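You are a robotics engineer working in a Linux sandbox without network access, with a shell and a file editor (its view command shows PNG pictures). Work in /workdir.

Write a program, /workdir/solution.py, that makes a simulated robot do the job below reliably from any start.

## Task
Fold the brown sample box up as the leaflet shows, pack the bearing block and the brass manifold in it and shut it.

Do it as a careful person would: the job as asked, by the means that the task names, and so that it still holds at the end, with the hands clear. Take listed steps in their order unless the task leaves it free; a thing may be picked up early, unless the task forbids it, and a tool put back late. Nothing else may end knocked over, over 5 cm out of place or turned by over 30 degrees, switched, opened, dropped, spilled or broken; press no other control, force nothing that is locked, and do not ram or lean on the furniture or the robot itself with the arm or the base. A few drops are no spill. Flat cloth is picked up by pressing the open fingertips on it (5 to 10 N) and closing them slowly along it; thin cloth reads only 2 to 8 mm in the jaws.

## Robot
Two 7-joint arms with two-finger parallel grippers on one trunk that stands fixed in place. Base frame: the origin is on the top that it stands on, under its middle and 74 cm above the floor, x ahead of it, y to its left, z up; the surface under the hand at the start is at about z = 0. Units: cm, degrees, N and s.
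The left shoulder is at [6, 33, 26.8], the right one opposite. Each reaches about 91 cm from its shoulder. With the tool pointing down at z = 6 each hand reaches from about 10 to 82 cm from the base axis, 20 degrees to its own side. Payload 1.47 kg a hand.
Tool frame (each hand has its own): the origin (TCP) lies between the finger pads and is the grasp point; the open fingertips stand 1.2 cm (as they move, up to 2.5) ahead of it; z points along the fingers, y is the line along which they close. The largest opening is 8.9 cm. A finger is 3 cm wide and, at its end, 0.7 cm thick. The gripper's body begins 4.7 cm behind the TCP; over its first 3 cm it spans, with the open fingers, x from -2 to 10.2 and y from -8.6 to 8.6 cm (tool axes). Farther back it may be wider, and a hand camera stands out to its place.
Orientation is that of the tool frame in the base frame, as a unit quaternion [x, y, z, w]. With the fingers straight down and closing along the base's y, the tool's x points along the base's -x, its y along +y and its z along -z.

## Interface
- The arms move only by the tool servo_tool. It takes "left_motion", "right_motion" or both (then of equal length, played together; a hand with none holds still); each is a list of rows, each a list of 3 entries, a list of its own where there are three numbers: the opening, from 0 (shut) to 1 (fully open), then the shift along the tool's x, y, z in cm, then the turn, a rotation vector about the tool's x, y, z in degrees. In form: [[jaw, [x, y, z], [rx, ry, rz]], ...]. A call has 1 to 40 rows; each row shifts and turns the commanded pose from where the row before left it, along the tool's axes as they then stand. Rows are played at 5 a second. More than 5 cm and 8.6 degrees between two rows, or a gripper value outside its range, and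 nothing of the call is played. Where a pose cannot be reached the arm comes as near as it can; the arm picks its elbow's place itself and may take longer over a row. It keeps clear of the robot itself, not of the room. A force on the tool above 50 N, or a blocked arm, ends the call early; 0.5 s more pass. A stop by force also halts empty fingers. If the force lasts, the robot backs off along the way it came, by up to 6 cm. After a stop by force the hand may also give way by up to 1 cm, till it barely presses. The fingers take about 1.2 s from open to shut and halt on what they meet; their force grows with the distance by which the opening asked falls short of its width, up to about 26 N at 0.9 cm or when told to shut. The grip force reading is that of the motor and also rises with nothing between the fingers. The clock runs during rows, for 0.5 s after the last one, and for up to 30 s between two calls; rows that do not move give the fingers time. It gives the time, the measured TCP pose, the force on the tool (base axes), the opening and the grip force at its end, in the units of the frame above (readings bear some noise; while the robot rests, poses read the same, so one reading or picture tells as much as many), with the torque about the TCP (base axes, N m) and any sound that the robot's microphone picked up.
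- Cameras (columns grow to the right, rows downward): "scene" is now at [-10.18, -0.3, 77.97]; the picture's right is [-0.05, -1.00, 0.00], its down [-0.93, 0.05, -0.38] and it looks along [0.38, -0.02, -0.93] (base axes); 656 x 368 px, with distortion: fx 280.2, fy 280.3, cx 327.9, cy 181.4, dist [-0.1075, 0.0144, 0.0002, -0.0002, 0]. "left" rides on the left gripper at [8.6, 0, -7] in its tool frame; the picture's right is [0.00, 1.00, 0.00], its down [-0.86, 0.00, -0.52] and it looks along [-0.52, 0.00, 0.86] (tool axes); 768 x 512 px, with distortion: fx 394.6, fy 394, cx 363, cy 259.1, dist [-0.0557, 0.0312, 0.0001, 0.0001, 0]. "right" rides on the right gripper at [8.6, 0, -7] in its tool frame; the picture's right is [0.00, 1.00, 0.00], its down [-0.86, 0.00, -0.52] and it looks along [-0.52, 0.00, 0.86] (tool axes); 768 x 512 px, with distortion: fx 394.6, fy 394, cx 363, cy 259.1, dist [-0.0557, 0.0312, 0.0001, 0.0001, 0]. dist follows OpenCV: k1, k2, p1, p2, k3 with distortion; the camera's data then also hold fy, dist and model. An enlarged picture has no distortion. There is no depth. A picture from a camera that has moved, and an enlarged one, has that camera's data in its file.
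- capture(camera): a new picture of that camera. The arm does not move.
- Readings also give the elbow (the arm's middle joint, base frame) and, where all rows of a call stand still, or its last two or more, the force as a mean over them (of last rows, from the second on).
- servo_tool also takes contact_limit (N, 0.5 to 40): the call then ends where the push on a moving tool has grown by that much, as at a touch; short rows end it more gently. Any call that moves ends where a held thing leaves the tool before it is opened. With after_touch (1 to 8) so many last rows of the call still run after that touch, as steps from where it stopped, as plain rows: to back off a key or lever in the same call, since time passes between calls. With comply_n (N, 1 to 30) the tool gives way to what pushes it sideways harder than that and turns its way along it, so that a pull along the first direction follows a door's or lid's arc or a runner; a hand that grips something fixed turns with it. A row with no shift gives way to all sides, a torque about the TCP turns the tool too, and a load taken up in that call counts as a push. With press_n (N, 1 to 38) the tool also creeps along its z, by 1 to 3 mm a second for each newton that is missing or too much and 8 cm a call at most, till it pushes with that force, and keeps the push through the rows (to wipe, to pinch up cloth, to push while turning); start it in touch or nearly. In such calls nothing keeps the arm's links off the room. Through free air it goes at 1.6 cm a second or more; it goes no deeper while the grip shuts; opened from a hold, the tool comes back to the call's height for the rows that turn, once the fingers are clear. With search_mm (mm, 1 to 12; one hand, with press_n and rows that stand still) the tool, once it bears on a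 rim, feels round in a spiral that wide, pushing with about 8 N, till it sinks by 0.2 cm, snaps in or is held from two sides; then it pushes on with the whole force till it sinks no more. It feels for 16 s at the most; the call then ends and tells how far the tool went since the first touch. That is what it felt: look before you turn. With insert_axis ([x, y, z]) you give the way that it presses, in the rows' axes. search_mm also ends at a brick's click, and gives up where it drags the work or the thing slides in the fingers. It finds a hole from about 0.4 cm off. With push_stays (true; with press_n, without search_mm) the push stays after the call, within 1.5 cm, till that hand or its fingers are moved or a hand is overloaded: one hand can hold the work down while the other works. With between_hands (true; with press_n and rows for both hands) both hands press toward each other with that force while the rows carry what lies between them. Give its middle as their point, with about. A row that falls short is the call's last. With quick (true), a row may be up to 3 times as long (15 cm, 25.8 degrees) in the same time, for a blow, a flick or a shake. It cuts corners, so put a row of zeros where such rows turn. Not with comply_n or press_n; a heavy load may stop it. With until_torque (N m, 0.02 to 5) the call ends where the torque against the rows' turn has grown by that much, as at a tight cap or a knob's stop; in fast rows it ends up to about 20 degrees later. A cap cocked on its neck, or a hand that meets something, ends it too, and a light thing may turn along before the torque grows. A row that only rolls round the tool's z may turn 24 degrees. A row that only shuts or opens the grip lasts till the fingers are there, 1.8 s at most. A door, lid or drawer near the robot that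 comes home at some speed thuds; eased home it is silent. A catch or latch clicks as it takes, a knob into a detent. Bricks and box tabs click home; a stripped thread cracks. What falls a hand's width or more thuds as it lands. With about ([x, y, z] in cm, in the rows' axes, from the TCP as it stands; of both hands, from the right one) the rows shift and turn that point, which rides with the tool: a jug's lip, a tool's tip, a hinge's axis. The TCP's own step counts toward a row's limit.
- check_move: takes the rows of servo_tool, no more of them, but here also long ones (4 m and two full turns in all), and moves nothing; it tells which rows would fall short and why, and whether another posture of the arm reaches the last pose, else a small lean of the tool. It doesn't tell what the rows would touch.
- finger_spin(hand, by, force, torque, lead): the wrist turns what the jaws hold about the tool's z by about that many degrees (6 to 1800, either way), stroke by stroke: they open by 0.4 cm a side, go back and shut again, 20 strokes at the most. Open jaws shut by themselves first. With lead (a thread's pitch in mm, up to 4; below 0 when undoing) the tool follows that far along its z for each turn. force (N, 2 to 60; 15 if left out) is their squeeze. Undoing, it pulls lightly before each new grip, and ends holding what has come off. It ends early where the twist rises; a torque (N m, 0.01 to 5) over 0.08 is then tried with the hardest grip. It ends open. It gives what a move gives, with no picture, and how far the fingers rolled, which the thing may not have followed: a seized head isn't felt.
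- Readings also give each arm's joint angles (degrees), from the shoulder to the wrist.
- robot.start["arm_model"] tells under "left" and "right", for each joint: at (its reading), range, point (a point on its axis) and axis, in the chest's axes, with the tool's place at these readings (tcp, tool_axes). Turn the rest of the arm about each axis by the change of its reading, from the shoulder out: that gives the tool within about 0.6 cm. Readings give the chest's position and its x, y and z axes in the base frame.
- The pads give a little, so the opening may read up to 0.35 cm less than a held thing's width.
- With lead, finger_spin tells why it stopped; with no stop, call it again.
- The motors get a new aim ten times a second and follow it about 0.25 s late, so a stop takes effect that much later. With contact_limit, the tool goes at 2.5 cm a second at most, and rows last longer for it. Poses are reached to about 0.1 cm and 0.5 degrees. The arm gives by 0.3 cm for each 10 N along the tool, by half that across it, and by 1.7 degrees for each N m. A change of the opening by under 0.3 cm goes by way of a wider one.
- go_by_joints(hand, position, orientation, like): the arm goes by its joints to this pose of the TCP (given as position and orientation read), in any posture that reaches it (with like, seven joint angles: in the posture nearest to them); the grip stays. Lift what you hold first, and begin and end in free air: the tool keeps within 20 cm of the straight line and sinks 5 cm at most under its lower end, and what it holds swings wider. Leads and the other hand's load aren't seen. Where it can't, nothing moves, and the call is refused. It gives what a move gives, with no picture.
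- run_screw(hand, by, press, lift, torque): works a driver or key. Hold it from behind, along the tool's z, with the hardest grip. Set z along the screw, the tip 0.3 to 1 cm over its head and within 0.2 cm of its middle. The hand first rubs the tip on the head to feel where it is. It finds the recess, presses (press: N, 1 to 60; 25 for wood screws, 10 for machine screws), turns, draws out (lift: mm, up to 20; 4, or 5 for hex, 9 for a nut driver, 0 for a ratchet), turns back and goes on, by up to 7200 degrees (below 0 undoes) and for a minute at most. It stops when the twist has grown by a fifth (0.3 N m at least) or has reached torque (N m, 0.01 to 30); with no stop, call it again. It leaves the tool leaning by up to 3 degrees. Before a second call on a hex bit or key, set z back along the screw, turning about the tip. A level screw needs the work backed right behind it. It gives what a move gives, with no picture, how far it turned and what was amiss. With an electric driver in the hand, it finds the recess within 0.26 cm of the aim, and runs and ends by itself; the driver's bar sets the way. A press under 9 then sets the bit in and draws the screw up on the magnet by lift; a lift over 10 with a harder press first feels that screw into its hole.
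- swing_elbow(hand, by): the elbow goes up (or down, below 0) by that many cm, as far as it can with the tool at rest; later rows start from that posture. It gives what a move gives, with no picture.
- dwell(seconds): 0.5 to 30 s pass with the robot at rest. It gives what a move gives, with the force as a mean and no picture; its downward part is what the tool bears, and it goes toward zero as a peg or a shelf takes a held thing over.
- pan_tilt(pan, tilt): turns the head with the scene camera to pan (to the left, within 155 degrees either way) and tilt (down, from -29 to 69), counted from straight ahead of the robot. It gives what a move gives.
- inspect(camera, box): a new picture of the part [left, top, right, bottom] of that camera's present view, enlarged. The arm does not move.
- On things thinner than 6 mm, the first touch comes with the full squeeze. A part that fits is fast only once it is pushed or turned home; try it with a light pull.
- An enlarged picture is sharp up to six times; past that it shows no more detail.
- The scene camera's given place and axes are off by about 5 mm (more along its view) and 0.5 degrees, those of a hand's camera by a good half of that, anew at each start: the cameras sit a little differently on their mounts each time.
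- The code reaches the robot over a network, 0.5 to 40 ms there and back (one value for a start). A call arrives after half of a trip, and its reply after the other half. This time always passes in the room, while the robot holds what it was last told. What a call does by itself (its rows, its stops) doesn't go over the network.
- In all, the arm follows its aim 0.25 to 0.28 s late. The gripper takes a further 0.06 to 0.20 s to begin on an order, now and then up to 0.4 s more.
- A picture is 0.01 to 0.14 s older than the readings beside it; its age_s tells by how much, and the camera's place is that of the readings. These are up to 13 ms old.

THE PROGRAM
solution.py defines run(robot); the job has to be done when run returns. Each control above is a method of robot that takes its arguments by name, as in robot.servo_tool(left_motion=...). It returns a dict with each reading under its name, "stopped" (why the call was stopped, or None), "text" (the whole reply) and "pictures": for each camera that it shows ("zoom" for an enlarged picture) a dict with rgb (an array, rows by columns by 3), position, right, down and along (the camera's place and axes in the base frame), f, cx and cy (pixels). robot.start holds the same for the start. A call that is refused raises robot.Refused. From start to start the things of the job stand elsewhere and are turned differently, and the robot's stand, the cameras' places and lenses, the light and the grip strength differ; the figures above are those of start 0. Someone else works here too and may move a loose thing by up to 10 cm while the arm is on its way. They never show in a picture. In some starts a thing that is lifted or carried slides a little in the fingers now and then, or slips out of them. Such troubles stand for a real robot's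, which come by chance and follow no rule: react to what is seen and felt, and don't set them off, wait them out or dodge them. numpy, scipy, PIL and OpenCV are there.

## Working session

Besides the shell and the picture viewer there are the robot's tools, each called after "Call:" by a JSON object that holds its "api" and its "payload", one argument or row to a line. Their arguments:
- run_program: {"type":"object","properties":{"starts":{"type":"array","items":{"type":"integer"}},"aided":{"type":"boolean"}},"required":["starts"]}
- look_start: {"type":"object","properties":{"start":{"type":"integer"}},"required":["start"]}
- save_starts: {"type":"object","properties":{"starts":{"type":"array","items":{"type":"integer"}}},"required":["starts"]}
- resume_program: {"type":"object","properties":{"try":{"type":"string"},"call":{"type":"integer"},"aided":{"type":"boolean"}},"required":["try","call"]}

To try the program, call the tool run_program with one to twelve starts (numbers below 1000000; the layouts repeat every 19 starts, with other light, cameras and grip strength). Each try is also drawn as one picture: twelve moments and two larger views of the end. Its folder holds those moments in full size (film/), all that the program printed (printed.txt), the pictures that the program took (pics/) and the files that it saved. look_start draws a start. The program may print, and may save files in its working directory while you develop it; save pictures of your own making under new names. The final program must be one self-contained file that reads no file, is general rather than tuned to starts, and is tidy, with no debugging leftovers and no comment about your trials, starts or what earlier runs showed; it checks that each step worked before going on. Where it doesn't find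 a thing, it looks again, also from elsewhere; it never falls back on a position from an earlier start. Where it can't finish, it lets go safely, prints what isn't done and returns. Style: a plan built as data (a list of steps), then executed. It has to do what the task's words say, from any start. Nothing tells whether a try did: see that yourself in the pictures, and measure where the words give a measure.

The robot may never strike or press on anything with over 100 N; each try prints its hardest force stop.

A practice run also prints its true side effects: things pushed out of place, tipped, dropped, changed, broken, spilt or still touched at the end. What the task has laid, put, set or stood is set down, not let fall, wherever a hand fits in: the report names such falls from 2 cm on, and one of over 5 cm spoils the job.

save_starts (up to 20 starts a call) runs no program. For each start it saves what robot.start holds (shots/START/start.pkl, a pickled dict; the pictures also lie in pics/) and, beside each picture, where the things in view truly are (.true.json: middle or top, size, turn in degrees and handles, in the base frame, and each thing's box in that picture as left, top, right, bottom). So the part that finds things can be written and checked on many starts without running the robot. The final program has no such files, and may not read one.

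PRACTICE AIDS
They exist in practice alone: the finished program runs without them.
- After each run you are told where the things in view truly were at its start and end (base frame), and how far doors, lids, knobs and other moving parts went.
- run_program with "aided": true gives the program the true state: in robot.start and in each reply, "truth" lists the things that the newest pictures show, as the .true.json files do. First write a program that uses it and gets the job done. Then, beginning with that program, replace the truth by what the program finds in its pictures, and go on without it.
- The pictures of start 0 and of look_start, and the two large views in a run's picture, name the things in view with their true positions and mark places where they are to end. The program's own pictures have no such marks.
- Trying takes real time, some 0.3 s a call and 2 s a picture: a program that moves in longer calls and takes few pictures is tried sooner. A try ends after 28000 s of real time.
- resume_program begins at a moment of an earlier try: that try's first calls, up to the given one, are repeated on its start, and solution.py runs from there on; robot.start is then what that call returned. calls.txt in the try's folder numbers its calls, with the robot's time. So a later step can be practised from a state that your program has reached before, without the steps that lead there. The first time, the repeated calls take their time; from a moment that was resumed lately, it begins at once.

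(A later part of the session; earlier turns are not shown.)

```bash
cd /workdir; cat src/a_geom.py src/d_table.py src/g_job.py
```

```text
"""Folds the sample box as its leaflet shows, packs the bearing block and the manifold, and shuts it.

Units are cm, degrees and N. The box frame has its origin on the table under the middle of the box's
bottom, y toward the lid and x toward the side wall that is far from the robot while the box is folded.
The job is the list PLAN at the end of this file.
"""
import re
from collections import namedtuple
from itertools import product

import cv2
import numpy as np
from scipy.ndimage import maximum_filter1d
from scipy.optimize import least_squares
from scipy.spatial import ConvexHull
from scipy.spatial.transform import Rotation


class Trouble(Exception):
    """A step did not go as meant."""


# ---------------------------------------------------------------- geometry

X, Y, Z = np.eye(3)
OPEN = 8.89                      # widest opening of the jaws
TIP = np.array([0, 0, 2.45])     # end of the shut fingers, in the tool frame
WRIST = 24.7                     # from the TCP back to the wrist's joint
FINGER_END = 0.65                # thickness of a finger at its end
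CAMERA = np.array([8.6, 0, -7])  # a hand's camera, in the tool frame
CAMERA_PITCH = 31.1              # angle between that camera and the fingers

Pose = namedtuple('Pose', 'p R opening', defaults=[None])


def sind(a):
    return np.sin(np.radians(a))


def cosd(a):
    return np.cos(np.radians(a))


def wrap(a, period=360):
    return (a + period / 2) % period - period / 2


def unit(v):
    return np.asarray(v, float) / np.linalg.norm(v)


def heading(azimuth):
    return np.array([cosd(azimuth), sind(azimuth), 0])


def azimuth(v):
    return np.degrees(np.arctan2(v[1], v[0]))


def turn(axis, angle):
    return Rotation.from_rotvec(unit(axis) * np.radians(angle)).as_matrix()


def tool_axes(z, x):
    z = unit(z)
    x = unit(x - z * (x @ z))
    return np.column_stack([x, np.cross(z, x), z])


def down(camera, lean=0, toward=0):
    """Fingers down, the camera on the side of one azimuth, the wrist leaning toward another."""
    return turn(heading(toward + 90), lean) @ tool_axes(-Z, heading(camera))


def finger_reach(opening):
    """How far the fingertips stand ahead of the TCP."""
    return np.sqrt(5.5 ** 2 - (0.49 * opening - 0.81) ** 2) - 3.0


def pad_end(R, side, opening):
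    """In the tool frame, the end of the pad of the finger that lies toward side."""
    return np.array([0, np.sign(R[:, 1] @ side) * opening / 2, finger_reach(opening)])


def between(a, b, count):
    """Evenly spaced values after a, up to and with b."""
    return np.linspace(a, b, count + 1)[1:]


def raised(pose, height):
    return pose._replace(p=np.r_[pose.p[:2], max(height, pose.p[2])])


def backed(pose, distance):
    return pose._replace(p=pose.p - distance * pose.R[:, 2])


def divide(way, step, swivel):
    """The way after its first pose, as poses that lie no more than a step and a swivel apart."""
    last, poses = way[0], []
    for pose in way[1:]:
        opening = last.opening if pose.opening is None else pose.opening
        spin = Rotation.from_matrix(last.R.T @ pose.R).as_rotvec()
        rows = max(np.linalg.norm(pose.p - last.p) / step, np.degrees(np.linalg.norm(spin)) / swivel)
        for part in between(0, 1, max(1, int(np.ceil(rows - 1e-6)))):
            R = last.R @ Rotation.from_rotvec(spin * part).as_matrix()
            poses.append(Pose(last.p + part * (pose.p - last.p), R, opening))
        last = poses[-1]
    return poses


def through(keys, count):
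    """Rows of values that run evenly through the key rows, count of them from each to the next."""
    return [row for a, b in zip(keys, keys[1:]) for row in between(a, b, count)]


class Place(namedtuple('Place', 'x y yaw')):
    """A frame that lies on the table."""

    @property
    def origin(self):
        return np.array([self.x, self.y, 0.0])

    @property
    def axes(self):
        c, s = cosd(self.yaw), sind(self.yaw)
        return np.array([[c, -s, 0], [s, c, 0], [0, 0, 1]])

    def world(self, points):
        return np.asarray(points, float) @ self.axes.T + self.origin

    def local(self, points):
        return (np.asarray(points, float) - self.origin) @ self.axes

    def tool(self, point, R, tool_point=TIP, opening=None):
        """The pose that brings a point of the tool, turned as R, to a point of this frame."""
        R = self.axes @ R
        return Pose(self.world(point) - R @ tool_point, R, opening)

    def toward(self, other, part):
        return Place(self.x + part * (other.x - self.x), self.y + part * (other.y - self.y),
                     self.yaw + part * wrap(other.yaw - self.yaw))

    def moved(self, x, y, yaw=0):
        return Place(*self.world((x, y, 0))[:2], self.yaw + yaw)

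    def near(self, other, distance, angle):
        return self.distance(other) < distance and abs(wrap(self.yaw - other.yaw)) < angle

    def distance(self, other):
        return np.hypot(self.x - other.x, self.y - other.y)


BASE = Place(0, 0, 0)


def rectangle(x0, x1, y0, y1):
    return [(x0, y0), (x1, y0), (x1, y1), (x0, y1)]


def at_height(points, z):
    return np.array([(x, y, z) for x, y in points], float)


def footprint(corners, grid, margin=0.0):
    """Which points of the grid lie under these convex parts, or within a margin of them."""
    covered = np.zeros(grid.shape[:-1], bool)
    for part in corners:
        sides = ConvexHull(part[:, :2], qhull_options='QJ').equations
        covered |= (grid[..., :2] @ sides[:, :2].T + sides[:, 2]).max(axis=-1) < margin
    return covered


def grid_of(x0, x1, y0, y1, pitch):
    x, y = np.meshgrid(np.arange(x0, x1, pitch), np.arange(y0, y1, pitch), indexing='ij')
    return np.dstack([x, y, 0 * x])


# ---------------------------------------------------------------- the table

LOOKOUTS = [(33, 42, 56), (60, 17, 54), (44, 58, 50), (28, 18, 56)]    # of the left camera; the right one's are mirrored
REACHED = (-10, 72, -70, 75)                                           # the area that is searched


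class Table:
    """What is known of the table and of the things on it."""

    def __init__(self, rig):
        self.rig = rig
        self.cameras = {name: Camera(name) for name in ('scene', 'left', 'right')}
        self.leaflet, self.rail, self.box = Thing('leaflet', LEAFLET, {'board': 60}), Thing('rail', RAIL), Thing('box', BLANK)
        self.loose = (Thing('stapler', STAPLER), Thing('bearing block', BLOCK, on_side=BLOCK_ON_SIDE),
                      Thing('manifold', MANIFOLD, on_side=MANIFOLD_ON_SIDE))
        self.stapler, self.block, self.manifold = self.loose
        self.things = [self.leaflet, self.rail, self.box, *self.loose]
        self.stand = [Thing('post', POST, place=BASE)]
        self.stand += [Thing('foot', FOOT, place=Place(*hand.arm.foot[:2], 0)) for hand in rig.hands]
        self.grid = grid_of(-20, 80, -80, 100, 1)
        self.bare = np.zeros(self.grid.shape[:2], bool)

    def views(self, *names):
        replies = {name: self.rig.robot.capture(camera=name) for name in names}
        for name in names: keep(replies[name], name)  #D
        views = [View(self.cameras[name], reply['pictures'][name]) for name, reply in replies.items()]
        for view in views:
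            self.bare |= sample(view.scores['table'], view.project(self.grid)) > 0.7
        return views

    def look_out(self, hand, lookout=LOOKOUTS[0]):
        """Lifts the hand out of the way, its camera looking straight down."""
        R = down(0) @ turn(Y, CAMERA_PITCH)
        hand.travel(BASE.tool(np.multiply(lookout, (1, hand.side, 1)), R, CAMERA, 0))

    def survey(self, wanted, at_least=1):
        """Finds these things, looking from more places for as long as one of them is missing."""
        views, missing = [], [thing for thing in self.things if thing in wanted]
        for count, lookout in enumerate(LOOKOUTS, 1):
            for hand in sorted(self.rig.hands, key=lambda hand: hand.side * hand.aim.p[1]):
                self.look_out(hand, lookout)
            views += self.views('left', 'right', 'scene') if count == 1 else self.views('left', 'right')
            for thing in missing[:] if count >= at_least else []:
                yaws = range(-75, 76, 4) if thing in (self.leaflet, self.rail) else range(0, thing.shape.period, 8)
                if find(thing, views, REACHED, yaws, self.hiding(thing, missing)):
                    if thing is self.leaflet:
                        fit(thing, views, cameras=[self.cameras['scene']], reaches=(2.5, 1.5, 0.8, 0.4))
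                    elif thing not in self.loose:
                        fit(thing, views)
                    thing.home, thing.lost = thing.home or thing.place, False
                    missing.remove(thing)
                    told(thing)  #D
            if not missing:
                break
        for thing in (self.leaflet, self.box, *self.loose):
            if thing.place:
                self.bare |= footprint(thing.corners(), self.grid, 2)
        if missing:
            raise Trouble('could not find the ' + ' and the '.join(thing.name for thing in missing))

    def hiding(self, thing, missing=()):
        """The things that could be taken for this one."""
        others = [self.leaflet, self.block, self.manifold] if thing in self.loose else []
        return self.stand[1:] + [other for other in others if other.place and other not in (thing, *missing)]

    def follow(self, thing, views, hinges=()):
        """Fits the thing near where it was last seen. Returns whether it was found there."""
        place, angles, thing.lost = thing.place, thing.angles, True
        share = fit(thing, views, hinges, reaches=(1.2, 0.7, 0.4))
        if share < 0.8 or (thing in self.loose and (thing.fallen or not thing.place.near(place, 1, 10))):
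            thing.place, thing.angles = place, angles
            yaws = place.yaw + (np.arange(-90, 90, 10) if thing in self.loose else np.arange(-40, 41, 4))
            area = place.x - 14, place.x + 14, place.y - 14, place.y + 14
            if not find(thing, views, area, yaws, self.hiding(thing), hinges):
                log('   LOST', thing.name, '%.2f' % share)  #D
                return False
            fit(thing, views, hinges, reaches=(0.7, 0.4))
        told(thing, share)  #D
        thing.lost = False
        return True

    def room_before(self, place):
        """How far ahead the table is free for folding with the leaflet at this place."""
        x, y, z = self.leaflet.rim(place)[:, 0].T
        return (x - 0.58 * z)[(y > -32) & (y < 22) & (z < 9)].min(initial=50)

    def place_of(self, station):
        return Place(min(station.x, self.room_before(self.leaflet.place) - station.room), station.y, 0)

    def solids(self, *but, also=()):
        """The sides of the convex parts of all things but these, and where each part's sides begin."""
        parts = list(also)
        for thing in self.things + self.stand:
            if thing not in but and thing.place:
                corners = thing.corners()
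                parts += [np.vstack([corners[0], corners[0] * (1, 1, 0)])] if len(corners) == 1 else corners
        if self.leaflet not in but:
            parts.append(self.leaflet.place.world([(x, y, z) for y in (-13, 13) for x, z in ((-9.5, 0), (9.7, 0), (5, 25))]))
        sides = [ConvexHull(part).equations for part in parts]
        return np.vstack(sides), np.cumsum([0] + [len(part) for part in sides[:-1]])

    def clearances(self, hand, poses, solids, load=()):
        """How near the arm, and balls given in its tool frame, come to the solids at each pose; -inf if out of reach."""
        postures = hand.arm.follow(poses, hand.arm.posture(poses[0]))
        if postures is None:
            return np.full(len(poses), -np.inf)
        balls = np.array([[*hand.arm.balls(joints, pose.opening), *(np.r_[pose.p + pose.R @ ball[:3], ball[3]] for ball in load)]
                          for joints, pose in zip(postures, poses)])
        sides, starts = solids
        gaps = np.maximum.reduceat(balls[..., :3] @ sides[:, :3].T + sides[:, 3], starts, axis=2).min(axis=2)
        return (gaps - balls[..., 3]).min(axis=1)

    def clearance(self, hand, way, solids, load=()):
        return self.clearances(hand, way[:1] + divide(way, 5, 20), solids, load).min()

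    def spots(self, thing, zones, margin, turns=(0,)):
        """The places on the bare table where the thing keeps a margin to all zones, a choice with the nearest first."""
        room = cv2.distanceTransform(np.uint8(self.bare & ~footprint(zones, self.grid)), cv2.DIST_L2, 5)
        spots = []
        for yaw in thing.place.yaw + np.array(turns):
            outline = np.unique(np.int32(np.round(thing.rim(Place(0, 0, yaw))[::3, 0, :2])), axis=0)
            least = np.min([np.roll(room, -offset, axis=(0, 1)) for offset in outline], axis=0)
            spots += [Place(x, y, yaw) for x, y, _ in self.grid[::2, ::2][least[::2, ::2] > margin]]
        chosen = []
        for spot in sorted(spots, key=lambda spot: spot.distance(thing.place) + 0.05 * abs(spot.yaw - thing.place.yaw)):
            if len(chosen) < 30 and not any(spot.near(other, 5, 1) for other in chosen):
                chosen.append(spot)
        return chosen


def first_clear(options, what, wanted=1.0, least=-0.2):
    """Of (clearance, choice) pairs, the first choice that leaves the wanted room, else the roomiest."""
    best = least, None
    for clearance, choice in options:
        if clearance > wanted:
            return choice
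        if clearance > best[0]:
            best = clearance, choice
    if best[1] is None:
        raise Trouble(f'found no way to {what}')
    log('   tight %.2f to' % best[0], what)  #D
    return best[1]


# ---------------------------------------------------------------- the job

WORK_AREA = at_height(rectangle(6, 44, -27.5, 36), 0)
TRIES = 5
TRIES = 3  #D


class Job(Folder):
    """The folding, with what comes before and after it."""

    def __init__(self, robot):
        rig = Rig(robot)
        table = Table(rig)
        super().__init__(rig, table, Mover(rig, table))
        self.set_aside = []

    def look_round(self):
        rig, table = self.rig, self.table
        rig.play({hand: [raised(hand.aim, 40)._replace(opening=0)] for hand in rig.hands})
        rig.call('pan_tilt', pan=0, tilt=62)
        table.survey(table.things, at_least=2)
        table.rail.place = table.rail.place.moved(0, table.rail.place.local(table.leaflet.place.origin)[1])

    def place_for_leaflet(self):
        """A place against the rail that leaves the most room for folding."""
        table = self.table

        def merit(place):
            covered = footprint([table.leaflet.swept(place)], table.grid)
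            return min(43.5, table.room_before(place)) - 0.1 * place.distance(table.leaflet.home) - 0.005 * (covered & ~table.bare).sum()

        return max([table.leaflet.place] + [table.rail.place.moved(-10.4, shift) for shift in range(-16, 17, 2)], key=merit)

    def park(self, needed, reserved=(), also=()):
        """Carries the loose things out of the zones that are needed now, to places outside the reserved ones too.

        With also, the leaflet's parts at its next place, a part goes too if it could not be grasped beside those.
        """
        table = self.table
        for thing in table.loose:
            grasps = self.mover.grasps(thing, self.rig.hands, table.solids(thing, table.leaflet, self.box, also=also))
            hemmed_in = also and thing is not table.stapler and not any(grasp[0] > 0.6 for grasp in grasps)
            if hemmed_in or footprint(needed, thing.rim()[:, 0], 1).any():
                others = [np.vstack(other.corners()) for other in table.things + table.stand if other is not thing]
                spots = table.spots(thing, [*needed, *reserved, *others], 2.5, (0, -45, 45))
                self.note_moved(thing)
                self.mover.carry(thing, spots, also=also)

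    def note_moved(self, thing):
        if thing not in (self.table.block, self.table.manifold, *self.set_aside):
            self.set_aside.append(thing)

    def areas_for_box(self):
        return [WORK_AREA, self.box.swept(Place(*FRONT[:2], 0))]

    def move_leaflet_away(self):
        leaflet, target = self.table.leaflet, self.place_for_leaflet()
        log('   leaflet to', np.array(target), self.table.room_before(target))  #D
        if leaflet.place.distance(target) > 0.7:
            self.park([leaflet.swept(target)], self.areas_for_box(), leaflet.corners(target))
            self.note_moved(leaflet)
            self.mover.slide_leaflet(target)
        if self.table.room_before(leaflet.place) < 38:
            raise Trouble('the leaflet leaves too little room')

    def clear_work_area(self):
        leaflet = self.table.leaflet
        self.park(self.areas_for_box(), [leaflet.swept(leaflet.home)])

    def lay_out_blank(self):
        """Drags the blank to where it is folded, and learns on it how the hands' cameras sit."""
        table, views = self.table, []
        self.mover.drag_box(table.place_of(NEAR_SIDE))
        for camera, y in ((-90, 24), (0, 16), (90, 20)):
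            poses = {hand: self.box.place.tool((0, 4 + hand.side * y, 22), down(camera * hand.side), opening=0) for hand in self.rig.hands}
            if views:
                self.rig.play({hand: [pose] for hand, pose in poses.items()})
            else:
                for hand, pose in poses.items():
                    hand.travel(pose, 22)
            views += table.views('left', 'right')
        if not table.follow(self.box, views) or fit(self.box, views, cameras=[table.cameras['left'], table.cameras['right']]) < 0.85:
            raise Trouble('the blank does not look as it should')
        told(self.box); log('   mounts', table.cameras['left'].mount, table.cameras['right'].mount)  #D

    def pack(self, part, x):
        """Lays a part on the box's bottom, lengthwise; the way leads round the lid where that allows a lower one."""
        table, thing, place = self.table, getattr(self.table, part), self.box.place
        other, = {table.block, table.manifold} - {thing}
        routes = [()] + [place.world([(side, 27, 0), (side, -2, 0)])[:, :2] for side in (-13, 13)]
        targets = [place.moved(side * x, y, yaw) for y in (0, 2.5, -2) for side in (1, -1) for yaw in (90, -90)]
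        targets += [place.moved(0, y, yaw) for y in (-4, 4.5) for yaw in (0, 180)]
        if not self.is_packed(thing):
            free = [target for target in targets if not footprint(other.corners(), thing.rim(target)[:, 0], 1).any()]
            self.mover.carry(thing, free, CARD, routes)
        if not self.is_packed(thing):
            raise Trouble(f'the {thing.name} does not lie well inside the box')

    def is_packed(self, thing):
        """Whether the thing lies in the box and leaves room for the lid's wings and flap."""
        x, y, _ = self.box.place.local(thing.corners()[0]).T
        return np.abs(x).max() < 7.6 and -6.9 < y.min() and y.max() < 8.2

    def push_box_aside(self):
        """Takes the box out of the way of the things that are to go back."""
        table, box = self.table, self.box
        table.block.place = table.manifold.place = None
        with_fingers = at_height(rectangle(-8.5, 8.5, -4.5, 4.5), 0)
        needed = [thing.swept(thing.home) if thing is table.leaflet else thing.home.world(with_fingers) for thing in self.set_aside]
        others = [np.vstack(other.corners()) for other in (table.leaflet, table.rail, table.stapler, *table.stand)]
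        for _ in range(5):
            if not footprint(needed, box.rim()[:, 0], 0.7).any():
                return
            self.mover.push_box(table.spots(box, needed + others, 1.5))
        raise Trouble('the box is still in the way')

    def put_back(self):
        while self.set_aside:
            thing = self.set_aside[-1]
            if not thing.place.near(thing.home, 2, 8):
                if thing is self.table.leaflet:
                    self.mover.slide_leaflet(thing.home)
                else:
                    self.mover.carry(thing, [thing.home])
            self.set_aside.pop()

    def stand_clear(self):
        for hand in self.rig.hands:
            self.table.look_out(hand)

    def let_go(self):
        """Sets down what a hand carries and draws both hands back, the holding one last."""
        for hand in sorted(self.rig.hands, key=lambda hand: bool(self.hold) and self.hold.side == hand.side):
            if self.hold and self.hold.side == hand.side:
                self.release()
            hand.let_go()

    def recover(self):
        self.let_go()
        lost = [thing for thing in self.table.things if thing.lost]
        if lost:
            self.table.survey(lost)


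Step = namedtuple('Step', 'name action arguments', defaults=[()])
PLAN = [
    Step('look over the table', Job.look_round),
    Step('move the leaflet away', Job.move_leaflet_away),
    Step('clear the work area', Job.clear_work_area),
    Step('lay the blank out', Job.lay_out_blank),
    Step('fold up the near side wall', Job.fold, ['near wall']),
    Step('fold up the far side wall', Job.fold, ['far wall']),
    Step('fold in the far back ear', Job.fold_ear, ['far', 'back']),
    Step('fold in the far front ear', Job.fold_ear, ['far', 'front']),
    Step('straighten the far side wall', Job.straighten, ['far', LEFT_HOLD]),
    Step('fold in the near front ear', Job.fold_ear, ['near', 'front']),
    Step('fold in the near back ear', Job.fold_ear, ['near', 'back']),
    Step('straighten the near side wall', Job.straighten, ['near', RIGHT_HOLD]),
    Step('fold up the front wall', Job.raise_front),
    Step('roll the inner wall over the ears', Job.curl_inner_wall),
    Step('click the tabs home', Job.lock_inner_wall),
    Step('fold the back wall', Job.fold_back),
    Step('fold the far wing', Job.fold, ['far wing']),
    Step('fold the near wing', Job.fold, ['near wing']),
    Step('fold the flap', Job.fold, ['flap']),
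    Step('set the box on its bottom', Job.set_upright),
    Step('pack the bearing block', Job.pack, ['block', 3.1]),
    Step('pack the manifold', Job.pack, ['manifold', -3.5]),
    Step('shut the box', Job.shut),
    Step('push the box aside', Job.push_box_aside),
    Step('put back what was moved', Job.put_back),
    Step('take the hands away', Job.stand_clear)]


def attempt(job, step):
    """Tries a step a few times. Returns whether it worked."""
    for again in range(TRIES):
        try:
            if again:
                job.recover()
            step.action(job, *step.arguments)
            return True
        except Trouble as trouble:
            print(f'Trying to {step.name}: {trouble}.')
            log('TROUBLE', trouble); [show(hand, '', job.box.place) for hand in job.rig.hands]  #D
    return False


def run(robot):
    job = Job(robot)
    for number, step in enumerate(PLAN):
        if skipped(job, number, step): continue  #D
        if not attempt(job, step):
            attempt(job, Step('let go', Job.let_go))
            print('Not done: ' + '; '.join(left.name for left in PLAN[number:]) + '.')
            return
    print('The box is folded, packed and shut.')
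```

```bash
cd /workdir; cat src/e_moves.py src/z_dev.py src/x1.py; cat dev/build.py
```

```text
# ---------------------------------------------------------------- moving things about

Carry = namedtuple('Carry', 'hand grasp way end target load')
LIFTS = (3.5, 8, 12, 17, 22, 30)  # heights over the table at which a thing may be carried
DRAG_YIELD = 0.85                # share of the fingers' way that dragged card goes along


class Mover:
    """Carries, slides, drags and pushes the things of the table."""

    def __init__(self, rig, table):
        self.rig, self.table = rig, table
        self.barred = []             # hands and points on the box with which a drag has gone wrong

    def hands_near(self, place):
        return sorted(self.rig.hands, key=lambda hand: np.linalg.norm(hand.arm.foot - place.origin))

    def make_room_for(self, hand):
        other, = set(self.rig.hands) - {hand}
        self.table.look_out(other, LOOKOUTS[2])

    def grasps(self, thing, hands, solids):
        """Grasps across the thing's width that keep off the solids, the upright and central ones first."""
        width = np.ptp(thing.corners(BASE)[0][:, 1])
        for along, lean, hand, camera in product((0, -2.4, 2.4), (0, -20, 15), hands, (0, 180)):
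            R = down(camera, lean, camera)
            tcp = np.array([along, 0, 0.25 + finger_reach(width) * cosd(lean) + 1.5 * abs(sind(lean))])
            grasp = thing.place.tool(tcp, R, np.zeros(3), width + (1.8 if along else 3))
            room = self.table.clearance(hand, [raised(grasp, 37), grasp], solids)
            if room > -0.2:
                yield room, hand, R, tcp, grasp

    def carries(self, thing, hands, targets, floor, routes, also):
        """Ways to carry the thing to one of the targets, each with its clearance; the low ways first."""
        table = self.table
        solids, later = table.solids(thing), table.solids(thing, also=also)
        length, width, _ = np.ptp(thing.corners(BASE)[0], axis=0)
        for target, (room, hand, R, tcp, grasp) in product(targets, self.grasps(thing, hands, solids)):
            if not 20 < np.linalg.norm(target.origin - hand.arm.foot) < 72 or hand.side * target.y < -22:
                continue
            end = target.tool(tcp + floor * Z, R, np.zeros(3), width + (1.4 if floor else 2.5))
            room = min(room, table.clearance(hand, [raised(end, 30), end], later))
            load = [np.r_[R.T @ (np.array([x, 0, width / 2]) - tcp), width / 2] for x in np.linspace(-1, 1, 5) * (length - width) / 2]
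            for lift, route in product(LIFTS, routes) if room > -0.2 else ():
                height = tcp[2] + lift
                way = [Pose(np.r_[grasp.p[:2], height], grasp.R, width)]
                way += divide(way + [Pose(np.r_[xy, height], end.R) for xy in (*route, end.p[:2])], 8, 45)
                way[1:-1] = map(hand.kept_off, way[1:-1])
                on_way = table.clearance(hand, way, solids, load)
                yield min(room, on_way - 1), Carry(hand, grasp, way, end, target, load)
                if on_way > 1.5 or (on_way == -np.inf and lift > 12):
                    break

    def lowered(self, carry, solids):
        """The carry's way, as near to the table as each stretch of it allows."""
        poses = carry.way[:1] + divide(carry.way, 3, 20)
        heights, free = np.full(len(poses), poses[0].p[2]), True
        for height in carry.grasp.p[2] + np.array(LIFTS[::-1]):
            if height < poses[0].p[2] - 0.5:
                level = [pose._replace(p=np.r_[pose.p[:2], height]) for pose in poses]
                free &= self.table.clearances(carry.hand, level, solids, carry.load) > 2
                heights[free] = height
        return [Pose(np.r_[pose.p[:2], height], pose.R, 0) for pose, height in zip(poses, maximum_filter1d(heights, 3))]

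    def approach(self, thing, *wishes):
        """Plans a carry and hovers over the thing; plans anew until a close look finds it where it was thought to be."""
        table, hands, settled = self.table, self.hands_near(thing.place), False
        for _ in range(5):
            planned, shape = thing.place, thing.shape
            carry = first_clear(self.carries(thing, hands, *wishes), f'carry the {thing.name}', 0.5)
            if not settled:
                self.make_room_for(carry.hand)
            carry.hand.travel(raised(carry.grasp, 15))
            if settled:
                return carry
            if table.follow(thing, table.views(carry.hand.name)):
                settled = thing.shape is shape and thing.place.near(planned, 2, 10)
            else:
                table.survey([thing])
            hands = [carry.hand] if settled else self.hands_near(thing.place)
        raise Trouble(f'the {thing.name} does not stay where it is seen')

    def carry(self, thing, targets, floor=0.0, routes=((),), also=()):
        """Picks the thing up and sets it down at the first target that can be reached."""
        table, carry = self.table, self.approach(thing, targets, floor, routes, also)
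        hand, end, way = carry.hand, carry.end, self.lowered(carry, table.solids(thing))
        log('   carry', thing.name, thing.ways_up.index(thing.shape), hand.name, np.array(carry.target), [round(p.p[2]) for p in way], 'z', end.R[:, 2])  #D
        hand.move(raised(carry.grasp, 15), raised(carry.grasp, carry.grasp.p[2] + thing.corners(BASE)[0][:, 2].max() + 1))
        thing.lost = True
        if hand.move(carry.grasp, contact_limit=12):
            raise Trouble(f'the fingers met something on their way to the {thing.name}')
        hand.grip(0)
        if not -0.7 < hand.width - carry.way[0].opening < 1.0:
            raise Trouble(f'the {thing.name} is not in the fingers')
        hand.loaded = thing.fallen = True
        hand.move(*way, raised(end, min(way[-1].p[2], end.p[2] + 8))._replace(opening=0), step=3.2, carrying=True)
        for newtons in (5, 12):
            if hand.aim.p[2] > end.p[2] + 0.5:
                hand.shift((end.p[2] - 0.1 - hand.aim.p[2]) * Z, step=0.4, contact_limit=newtons, carrying=True)
        thing.place, thing.fallen = carry.target, False
        show(hand, 'set')  #D
        hand.grip(end.opening)
        hand.loaded = False
        hand.move(raised(hand.aim, 15))
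        if not table.follow(thing, table.views(hand.name)) or thing.place.distance(carry.target) > 3:
            raise Trouble(f'the {thing.name} does not lie where it was put')

    def slides(self, target):
        """Grips on a side edge of the leaflet's board from which it can be slid to the target."""
        table, leaflet = self.table, self.table.leaflet
        slope = np.array([cosd(60), 0, sind(60)])
        everything, others = table.solids(), table.solids(leaflet)
        for (tilt, height), hand, camera in product(((20, 15), (45, 15), (45, 26), (65, 26)), self.rig.hands, (1, -1)):
            R = tool_axes(-hand.side * cosd(tilt) * Y - sind(tilt) * slope, camera * slope)
            point = np.array([-9.5, hand.side * 20, CARD / 2]) + height * slope
            grip, end = (place.tool(point, R, np.zeros(3), 5.5) for place in (leaflet.place, target))
            way = [raised(backed(grip, 8), 40), backed(grip, 8), grip]
            room = min(table.clearance(hand, way, everything),
                       table.clearance(hand, [grip, end, backed(end, 8), raised(backed(end, 8), 40)], others))
            yield room, (hand, point, R)

    def slide_leaflet(self, target):
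        """Slides the leaflet by a side edge of its board."""
        table, leaflet = self.table, self.table.leaflet
        hand, point, R = first_clear(self.slides(target), 'slide the leaflet')
        log('   slide', hand.name, point, R[:, 2], R[:, 0], np.array(target))  #D
        self.make_room_for(hand)

        def grip_at(place, opening=None):
            return place.tool(point, R, np.zeros(3), opening)

        hand.travel(backed(grip_at(leaflet.place, 5.5), 8), 40)
        seen = leaflet.place
        if not table.follow(leaflet, table.views('scene')) or not leaflet.place.near(seen, 3, 10):
            raise Trouble('the leaflet is not where it was')
        hand.move(backed(grip_at(leaflet.place), 4), grip_at(leaflet.place), step=2)
        hand.grip(0)
        if not 0.1 < hand.width < 1:
            raise Trouble('the leaflet is not in the fingers')
        distance, leaflet.lost = leaflet.place.distance(target), True
        way = [grip_at(leaflet.place.toward(target, part)) for part in between(0, 1, int(distance) + 3)]
        hand.move(*way[:-2], carrying=True)
        if hand.move(*way[-2:], contact_limit=4, carrying=True):
            hand.shift(-0.2 * unit(target.origin - leaflet.place.origin))
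        hand.grip(5.5)
        leaflet.place = target
        hand.move(backed(hand.aim, 8))
        if not table.follow(leaflet, table.views('scene')) or not leaflet.place.near(target, 2, 6):
            raise Trouble('the leaflet did not go along')
        table.look_out(hand)

    def pressed_spots(self, hand, target):
        """Where the hand could press on flat card to drag the box, with its tool's turn and the card's width around.

        The bottom is left out, as it judders under a finger.
        """
        box, spots = self.table.box, []
        flat = [(0, 21, 8), (0, 27, 7), (4, 20, 3.5), (-4, 20, 3.5)]
        if box.angles.get('bottom', 0) < 5:
            flat += [(0, 12.3, 7)]
        if box.angles.get('front', 0) < 10:
            flat += [(0, -12.3, 7), (0, -16, 6), (4.5, -12.3, 4), (4.5, -16, 4)]
        if max(box.angles.values(), default=0) < 10:
            flat += [(6, 11.5, 5), (6.5, 22, 6), (9.5, 23, 3)] + [(10.8, y, 3.5) for y in (-10, -5, 0, 5, 10)]
        for (x, y, width), lean in product(flat, (0, 12)):
            point = box.place.world((x, y, 0))
            toward = azimuth(unit(point) + unit(point - hand.arm.foot))
            R = box.place.axes.T @ down(wrap(box.place.yaw - target.yaw) / 2, lean, toward)
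            free = all(np.linalg.norm(point - other.arm.foot) > (19 if other is hand else 22) for other in self.rig.hands)
            if free and np.linalg.norm(point) > 11 and (hand, (x, y, 0)) not in self.barred:
                spots.append(((x, y, 0), R, width - 0.2 * lean))
        return spots

    def drags(self, target):
        """Ways to drag the box toward the target, with both hands or else with one; the longest and firmest first."""
        table, box = self.table, self.table.box
        solids, choices = table.solids(box), []
        left, right = ([(hand, *spot) for spot in self.pressed_spots(hand, target)] for hand in self.rig.hands)
        for a, b in product(left, right):
            apart = box.place.world(a[1]) - box.place.world(b[1])
            if apart[1] > 14 and a[1][1] - b[1][1] > 14:
                choices.append((20 + min(a[3], b[3]) + 0.1 * (a[1][1] - b[1][1]) + 0.1 * (a[3] + b[3]), [a, b]))
        choices += [(spot[3] - 0.2 * np.hypot(spot[1][0], spot[1][1] - 7), [spot]) for spot in left + right]
        rooms = {}
        for _, presses in sorted(choices, key=lambda choice: -choice[0]):
            goal = target if len(presses) == 2 else target._replace(yaw=box.place.yaw)
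            travel = max(np.linalg.norm(goal.world(point) - box.place.world(point)) for _, point, _, _ in presses)
            goal = box.place.toward(goal, min(1, 2.5 * min(press[3] for press in presses) / max(travel, 0.1)))
            for hand, point, R, _ in presses:
                if (hand, id(R)) not in rooms:
                    start, end = (place.tool(point + 0.5 * Z, R, opening=0) for place in (box.place, goal))
                    rooms[hand, id(R)] = table.clearance(hand, [raised(start, 22), start, end], solids)
            yield min(rooms[hand, id(R)] for hand, _, R, _ in presses), (presses, goal)

    def drag_box(self, target, distance=0.6, angle=2):
        """Drags the open box over the table under pressing fingertips."""
        table, box = self.table, self.table.box
        for _ in range(16):
            if box.place.near(target, distance, angle):
                return
            presses, goal = first_clear(self.drags(target), 'drag the box')
            log('   drag', [(h.name, p, R[:, 2].round(1)) for h, p, R, _ in presses], np.array(goal))  #D
            hands, planned = [press[0] for press in presses], box.place
            self.barred += [press[:2] for press in presses]

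            def ways(place, *heights):
                return {hand: [place.tool(point + (z + 1.4 * np.hypot(*R[:2, 2]) / 2) * Z, R, opening=0) for z in heights]
                        for hand, point, R, _ in presses}

            if len(hands) == 1:
                self.make_room_for(hands[0])
            hovers = ways(planned, 16)
            if any(np.linalg.norm(hand.aim.p - way[0].p) > 3 for hand, way in hovers.items()):
                for hand in sorted(hands, key=lambda hand: hand.side * (hand.aim.p[1] - hovers[hand][0].p[1])):
                    hand.travel(hovers[hand][0], 37 if hand.aim.p[2] > 30 else 18)
                self.see_box(table.views(*(hand.name for hand in hands), 'scene'))
                if not box.place.near(planned, 2, 6):
                    self.barred = []
                    continue
            self.rig.play(ways(box.place, 3, 1), rest=1)
            self.rig.play(ways(box.place, CARD - 0.35), step=0.3, rest=1)
            for hand in hands: show(hand, 'pressed')  #D
            travel = max(0.3, *(np.linalg.norm(goal.world(point) - box.place.world(point)) for _, point, _, _ in presses))
            steps = int(3 * travel) + 2
            along = [ways(box.place.toward(goal, part), CARD - 0.35) for part in between(0, (1 + 0.25 / travel) / DRAG_YIELD, steps)]
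            self.rig.play({hand: [way[hand][0] for way in along] for hand in hands}, rest=1, contact_limit=30)
            done = np.argmin([sum(np.linalg.norm(way[hand][0].p - hand.aim.p) for hand in hands) for way in along])
            for hand in hands: show(hand, 'dragged')  #D
            self.rig.play({hand: [raised(hand.aim, 3.5), raised(hand.aim, 18.5)] for hand in hands})
            box.place, self.barred = box.place.toward(goal, (done + 1) / steps), []
            self.see_box(table.views(*(hand.name for hand in hands), 'scene'))
        raise Trouble('the box did not come to its place')

    def see_box(self, views):
        if not self.table.follow(self.table.box, views):
            raise Trouble('lost sight of the box')

    def pushes(self, start, end):
        """Ways to push the shut box with the spread fingers from one place to another along one of its axes."""
        table, box, shift = self.table, self.table.box, start.local(end.origin)
        everything, others, toward = table.solids(box, also=box.corners(start)), table.solids(box), azimuth(shift)
        for lean, hand, camera in product((0, 15, -12), self.hands_near(start), (toward, toward + 180)):
            R = down(camera, lean, toward + 180)
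            behind, pushed = (place.tool(2.2 * Z - gap * unit(shift), R, finger_reach(OPEN) * Z, OPEN)
                              for place, gap in ((start, 12), (end, 10.2)))
            yield min(table.clearance(hand, [raised(behind, 37), behind], everything),
                      table.clearance(hand, [behind, pushed, raised(pushed, 30)], others)), (hand, behind, pushed, end)

    def push_routes(self, targets):
        """The first pushes of routes that take the box to one of the targets in one or two legs."""
        table, box = self.table, self.table.box
        obstacles = [np.vstack(thing.corners()) for thing in (table.leaflet, table.rail, table.stapler, *table.stand)]
        for target, axis in product(targets, (Y, X)):
            corner = box.place.moved(*(box.place.local(target.origin) * axis)[:2])
            legs = [(a, b) for a, b in ((box.place, corner), (corner, target)) if a.distance(b) > 1.5]
            passed = [box.rim(a.toward(b, part))[:, 0] for a, b in legs for part in (0.3, 0.6, 1)]
            if legs and not footprint(obstacles, np.vstack(passed), 0.5).any():
                best = [max(self.pushes(*leg), key=lambda option: min(option[0], 1)) for leg in legs]
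                yield min(room for room, _ in best), best[0][1]

    def push_box(self, targets):
        """Pushes the shut box once, toward the first of the targets that can be reached."""
        hand, behind, end, place = first_clear(self.push_routes(targets), 'push the box aside', 0.4)
        log('   push', hand.name, np.array(place), end.R[:, 0], end.R[:, 2])  #D
        self.make_room_for(hand)
        hand.travel(raised(behind, 10))
        hand.move(behind, end, step=1.2)
        hand.move(end._replace(p=end.p + unit(behind.p - end.p)), raised(end, 22))
        self.table.box.place = place
        self.see_box(self.table.views(hand.name, 'scene'))




# ---- development only
import pickle, base64, traceback, zlib, io, time as _time
np.set_printoptions(precision=2, suppress=True, linewidth=200)
_LOG = open('log.txt', 'w')
DEV = dict(calls=0, time=0.0, k=0, old={}, truth={}, stop=99, resume=None, t0=_time.time())
NAMES = {'box right side': 'far wall', 'box left side': 'near wall', 'box right back ear': 'far back ear', 'box left back ear': 'near back ear', 'box right front ear': 'far front ear', 'box left front ear': 'near front ear', 'box front wall': 'front', 'box wall top': 'strip', 'box inner wall': 'inner', 'box back wall': 'back', 'box lid': 'lid', 'box lid flap': 'flap', 'box right lid wing': 'far wing', 'box left lid wing': 'near wing'}
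def _ab(n): return {'far wing': 'fg', 'near wing': 'ng', 'flap': 'fl', 'bottom': 'bo'}.get(n) or ''.join(w[0] for w in n.split())
_print = print
def log(*a): _print('%5.0f' % DEV['time'], *a, file=_LOG, flush=True)
def note(r):
    DEV['time'] = r.get('time', DEV['time'])
    extra = [l for l in r['text'].split('\n') if l and 'as far as the arm can: row 1\n' not in l + '\n' and not l.startswith(('time', 'left_', 'right_', 'chest', 'head', 'left joints', 'right joints', 'stops so far'))]
    if extra: log('   >>', ' | '.join(extra)[:240])
class Counting:
    def __init__(s, robot): s.r = robot; s.start = DEV['resume']['start'] if DEV['resume'] else robot.start; s.Refused = robot.Refused
    def __getattr__(s, name):
        def f(**kw):
            DEV['calls'] += 1
            return getattr(s.r, name)(**kw)
        return f
def keep(reply, camera):
    DEV['k'] += 1
    pic = reply['pictures'][camera]; T = {t['name'].replace('brown sample ', ''): t for t in reply.get('truth') or []}
    cv2.imwrite('p%02d.png' % DEV['k'], pic['rgb'][:, :, ::-1])
    pickle.dump(dict({k: v for k, v in pic.items() if k != 'rgb'}, truth=T, camera=camera), open('p%02d.pkl' % DEV['k'], 'wb'))
    DEV['truth'].update(T); old = DEV['old']
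    ch = {NAMES[k]: t['now'] for k, t in T.items() if k in NAMES and abs(t['now'] - old.get(NAMES[k], 0)) > 1.5}
    old.update(ch)
    if ch: log('  [%d%s]' % (DEV['k'], camera[0]), ' '.join('%s=%.0f' % (_ab(k), v) for k, v in ch.items()))
def told(thing, share=None):
    T = DEV['truth']; t = T.get({'manifold': 'brass manifold'}.get(thing.name, thing.name)); e = ''; p = thing.place
    if t:
        true = Place(*t['centre'][:2], t['yaw'] + (90 if thing.name == 'leaflet' else 0))
        if thing.name == 'box' and t['centre'][2] > 1 and 'box lid' in T: true = Place(*T['box lid']['centre'][:2], t['yaw']).moved(0, -21.15)
        e = 'err %.2f %.2f %.1f' % (p.x - true.x, p.y - true.y, wrap(p.yaw - true.yaw, thing.shape.period))
    old = DEV.setdefault('seen', {}); ch = {n: a for n, a in thing.angles.items() if thing.name == 'box' and abs(a - old.get(n, 0)) > 1.5}; old.update(ch)
    line = '%s (%.1f %.1f %.1f) %s %s' % (thing.name, *p, e, ' '.join('%s=%.0f' % (_ab(n), a) for n, a in ch.items()))
    log('  <%d>' % DEV['k'], line, '' if share is None else 'sh %.2f' % share)
def show(hand, tag='', frame=None):
    f = frame or BASE; p, R, _ = hand.pose
    log('  ', tag, hand.name[0], 'tip', f.local(p + R @ TIP), 'err', (p - hand.aim.p) @ f.axes, 'F', (hand.force @ f.axes).round().astype(int), 'w', hand.width, hand.reading('joint angles').round().astype(int))
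def _slim(r): return {k: v for k, v in r.items() if k not in ('pictures', 'truth')}
def skipped(job, number, step):
    table, rig, S = job.table, job.rig, DEV['resume']
    if S:
        if number < S['number']: return True
        for t, (place, home, angles) in zip(table.things, S['things']): t.place, t.home, t.angles = place and Place(*place), home and Place(*home), angles
        for n, (tint, mount) in S['cameras'].items(): table.cameras[n].tint, table.cameras[n].mount = tint, mount
        for h, a in zip(rig.hands, S['aims']): h.aim = Pose(*a); h.astray = False
        table.bare = S['bare']; job.hold = S['hold'] and Hold(*S['hold']); job.locked = number > 14; job.set_aside = [table.things[i] for i in S['aside']]
        rig.readings = S['readings']; rig.heard = S['heard']; DEV.update(S['dev'], resume=None)
    if number >= DEV['stop']: return True
    log('== %d %s  call %d  real %.0f' % (number, step.name, DEV['calls'], _time.time() - DEV['t0']))
    pickle.dump(dict(number=number, start=_slim(rig.robot.start), readings=_slim(rig.readings), heard=rig.heard, bare=table.bare, hold=job.hold and tuple(job.hold),
                     things=[(t.place and tuple(t.place), t.home and tuple(t.home), t.angles) for t in table.things], aims=[tuple(h.aim) for h in rig.hands],
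                     cameras={n: (c.tint, c.mount) for n, c in table.cameras.items()}, aside=[table.things.index(t) for t in job.set_aside],
                     dev={k: DEV[k] for k in ('calls', 'time', 'k', 'old')}), open('state%02d.pkl' % number, 'wb'))
_run = run
def run(robot):
    try: _run(Counting(robot))
    except Exception: log(traceback.format_exc()); raise
    log('END call %d real %.0f' % (DEV['calls'], _time.time() - DEV['t0']))
if 'dry' not in __import__('os').getcwd(): print = lambda *a: log('PRINT', str(a[0])[:100]) if not str(a[0]).startswith('Trying') else None
def peek(self, tag, hand):
    r = self.rig.robot.capture(camera='left' if self.hold else 'scene'); keep(r, 'left') if tag.startswith('*') else None
    T = {t['name'].replace('brown sample box', '').strip(): t for t in r['truth']}
    g = lambda n: T[n]['now'] if n in T else np.nan
    s = np.nan
    if 'inner wall' in T:
        t = T['inner wall']; d = (np.array(t['centre']) - t['pivot']) @ self.box.place.axes
        if 'handles' in t: d = (np.array(t['handles'][0]) - t['pivot']) @ self.box.place.axes
        s = np.degrees(np.arctan2(d[2], -d[1])) % 360 - g('front wall') - g('inner wall')
    log('  %s f=%.0f s=%.0f(%.0f) i=%.0f ears %.0f %.0f walls %.1f %.1f' % (tag, g('front wall'), s, g('wall top'), g('inner wall'), g('left front ear'), g('right front ear'), g('left side'), g('right side')),
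        'tip', self.box.place.local(hand.at(TIP))[1:], 'F', (hand.force @ self.box.place.axes).round()[1:], 'w', hand.width, 'box', T['']['centre'] if '' in T else '', 'L', self.rig.left.force.round())
_show = show
def show(hand, tag='', frame=None):
    if tag in ('roll', 'pinch', 'press', 'creased', 'curled'): peek(JOB[0], tag, hand)
    else: _show(hand, tag, frame)
JOB = []
_init = Job.__init__
def init(self, robot): _init(self, robot); JOB.append(self)
Job.__init__ = init
TRIES = 1
"""build.py final | build.py [stop=N] [resume=RUN:STEP] [extra=file] [out=file]"""
import sys,glob,pickle,base64,zlib,re
opt=dict((a.split('=')+[''])[:2] for a in sys.argv[1:])
src=''.join(open(f).read() for f in sorted(glob.glob('/workdir/src/[a-g]_*.py')))
if 'final' in opt:
    src=''.join(l for l in src.splitlines(True) if not l.rstrip().endswith('#D'))
else:
    src+=open('/workdir/src/z_dev.py').read()
    if 'stop' in opt: src+="DEV['stop']=%s\n"%opt['stop']
    if 'resume' in opt:
        r,n=opt['resume'].split(':'); f,=glob.glob('/workdir/runs/%s/state%02d.pkl'%(r,int(n))); raw=open(f,'rb').read()
        src+="DEV['resume']=pickle.loads(zlib.decompress(base64.b64decode(%r)))\n"%base64.b64encode(zlib.compress(raw))
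        print('resume',f.split('/')[-2],'call',pickle.loads(raw)['dev']['calls'])
    if 'extra' in opt: src+=open(opt['extra']).read()
compile(src,'solution.py','exec')
open(opt.get('out','/workdir/solution.py'),'w').write(src); print(len(src.splitlines()),'lines')
```

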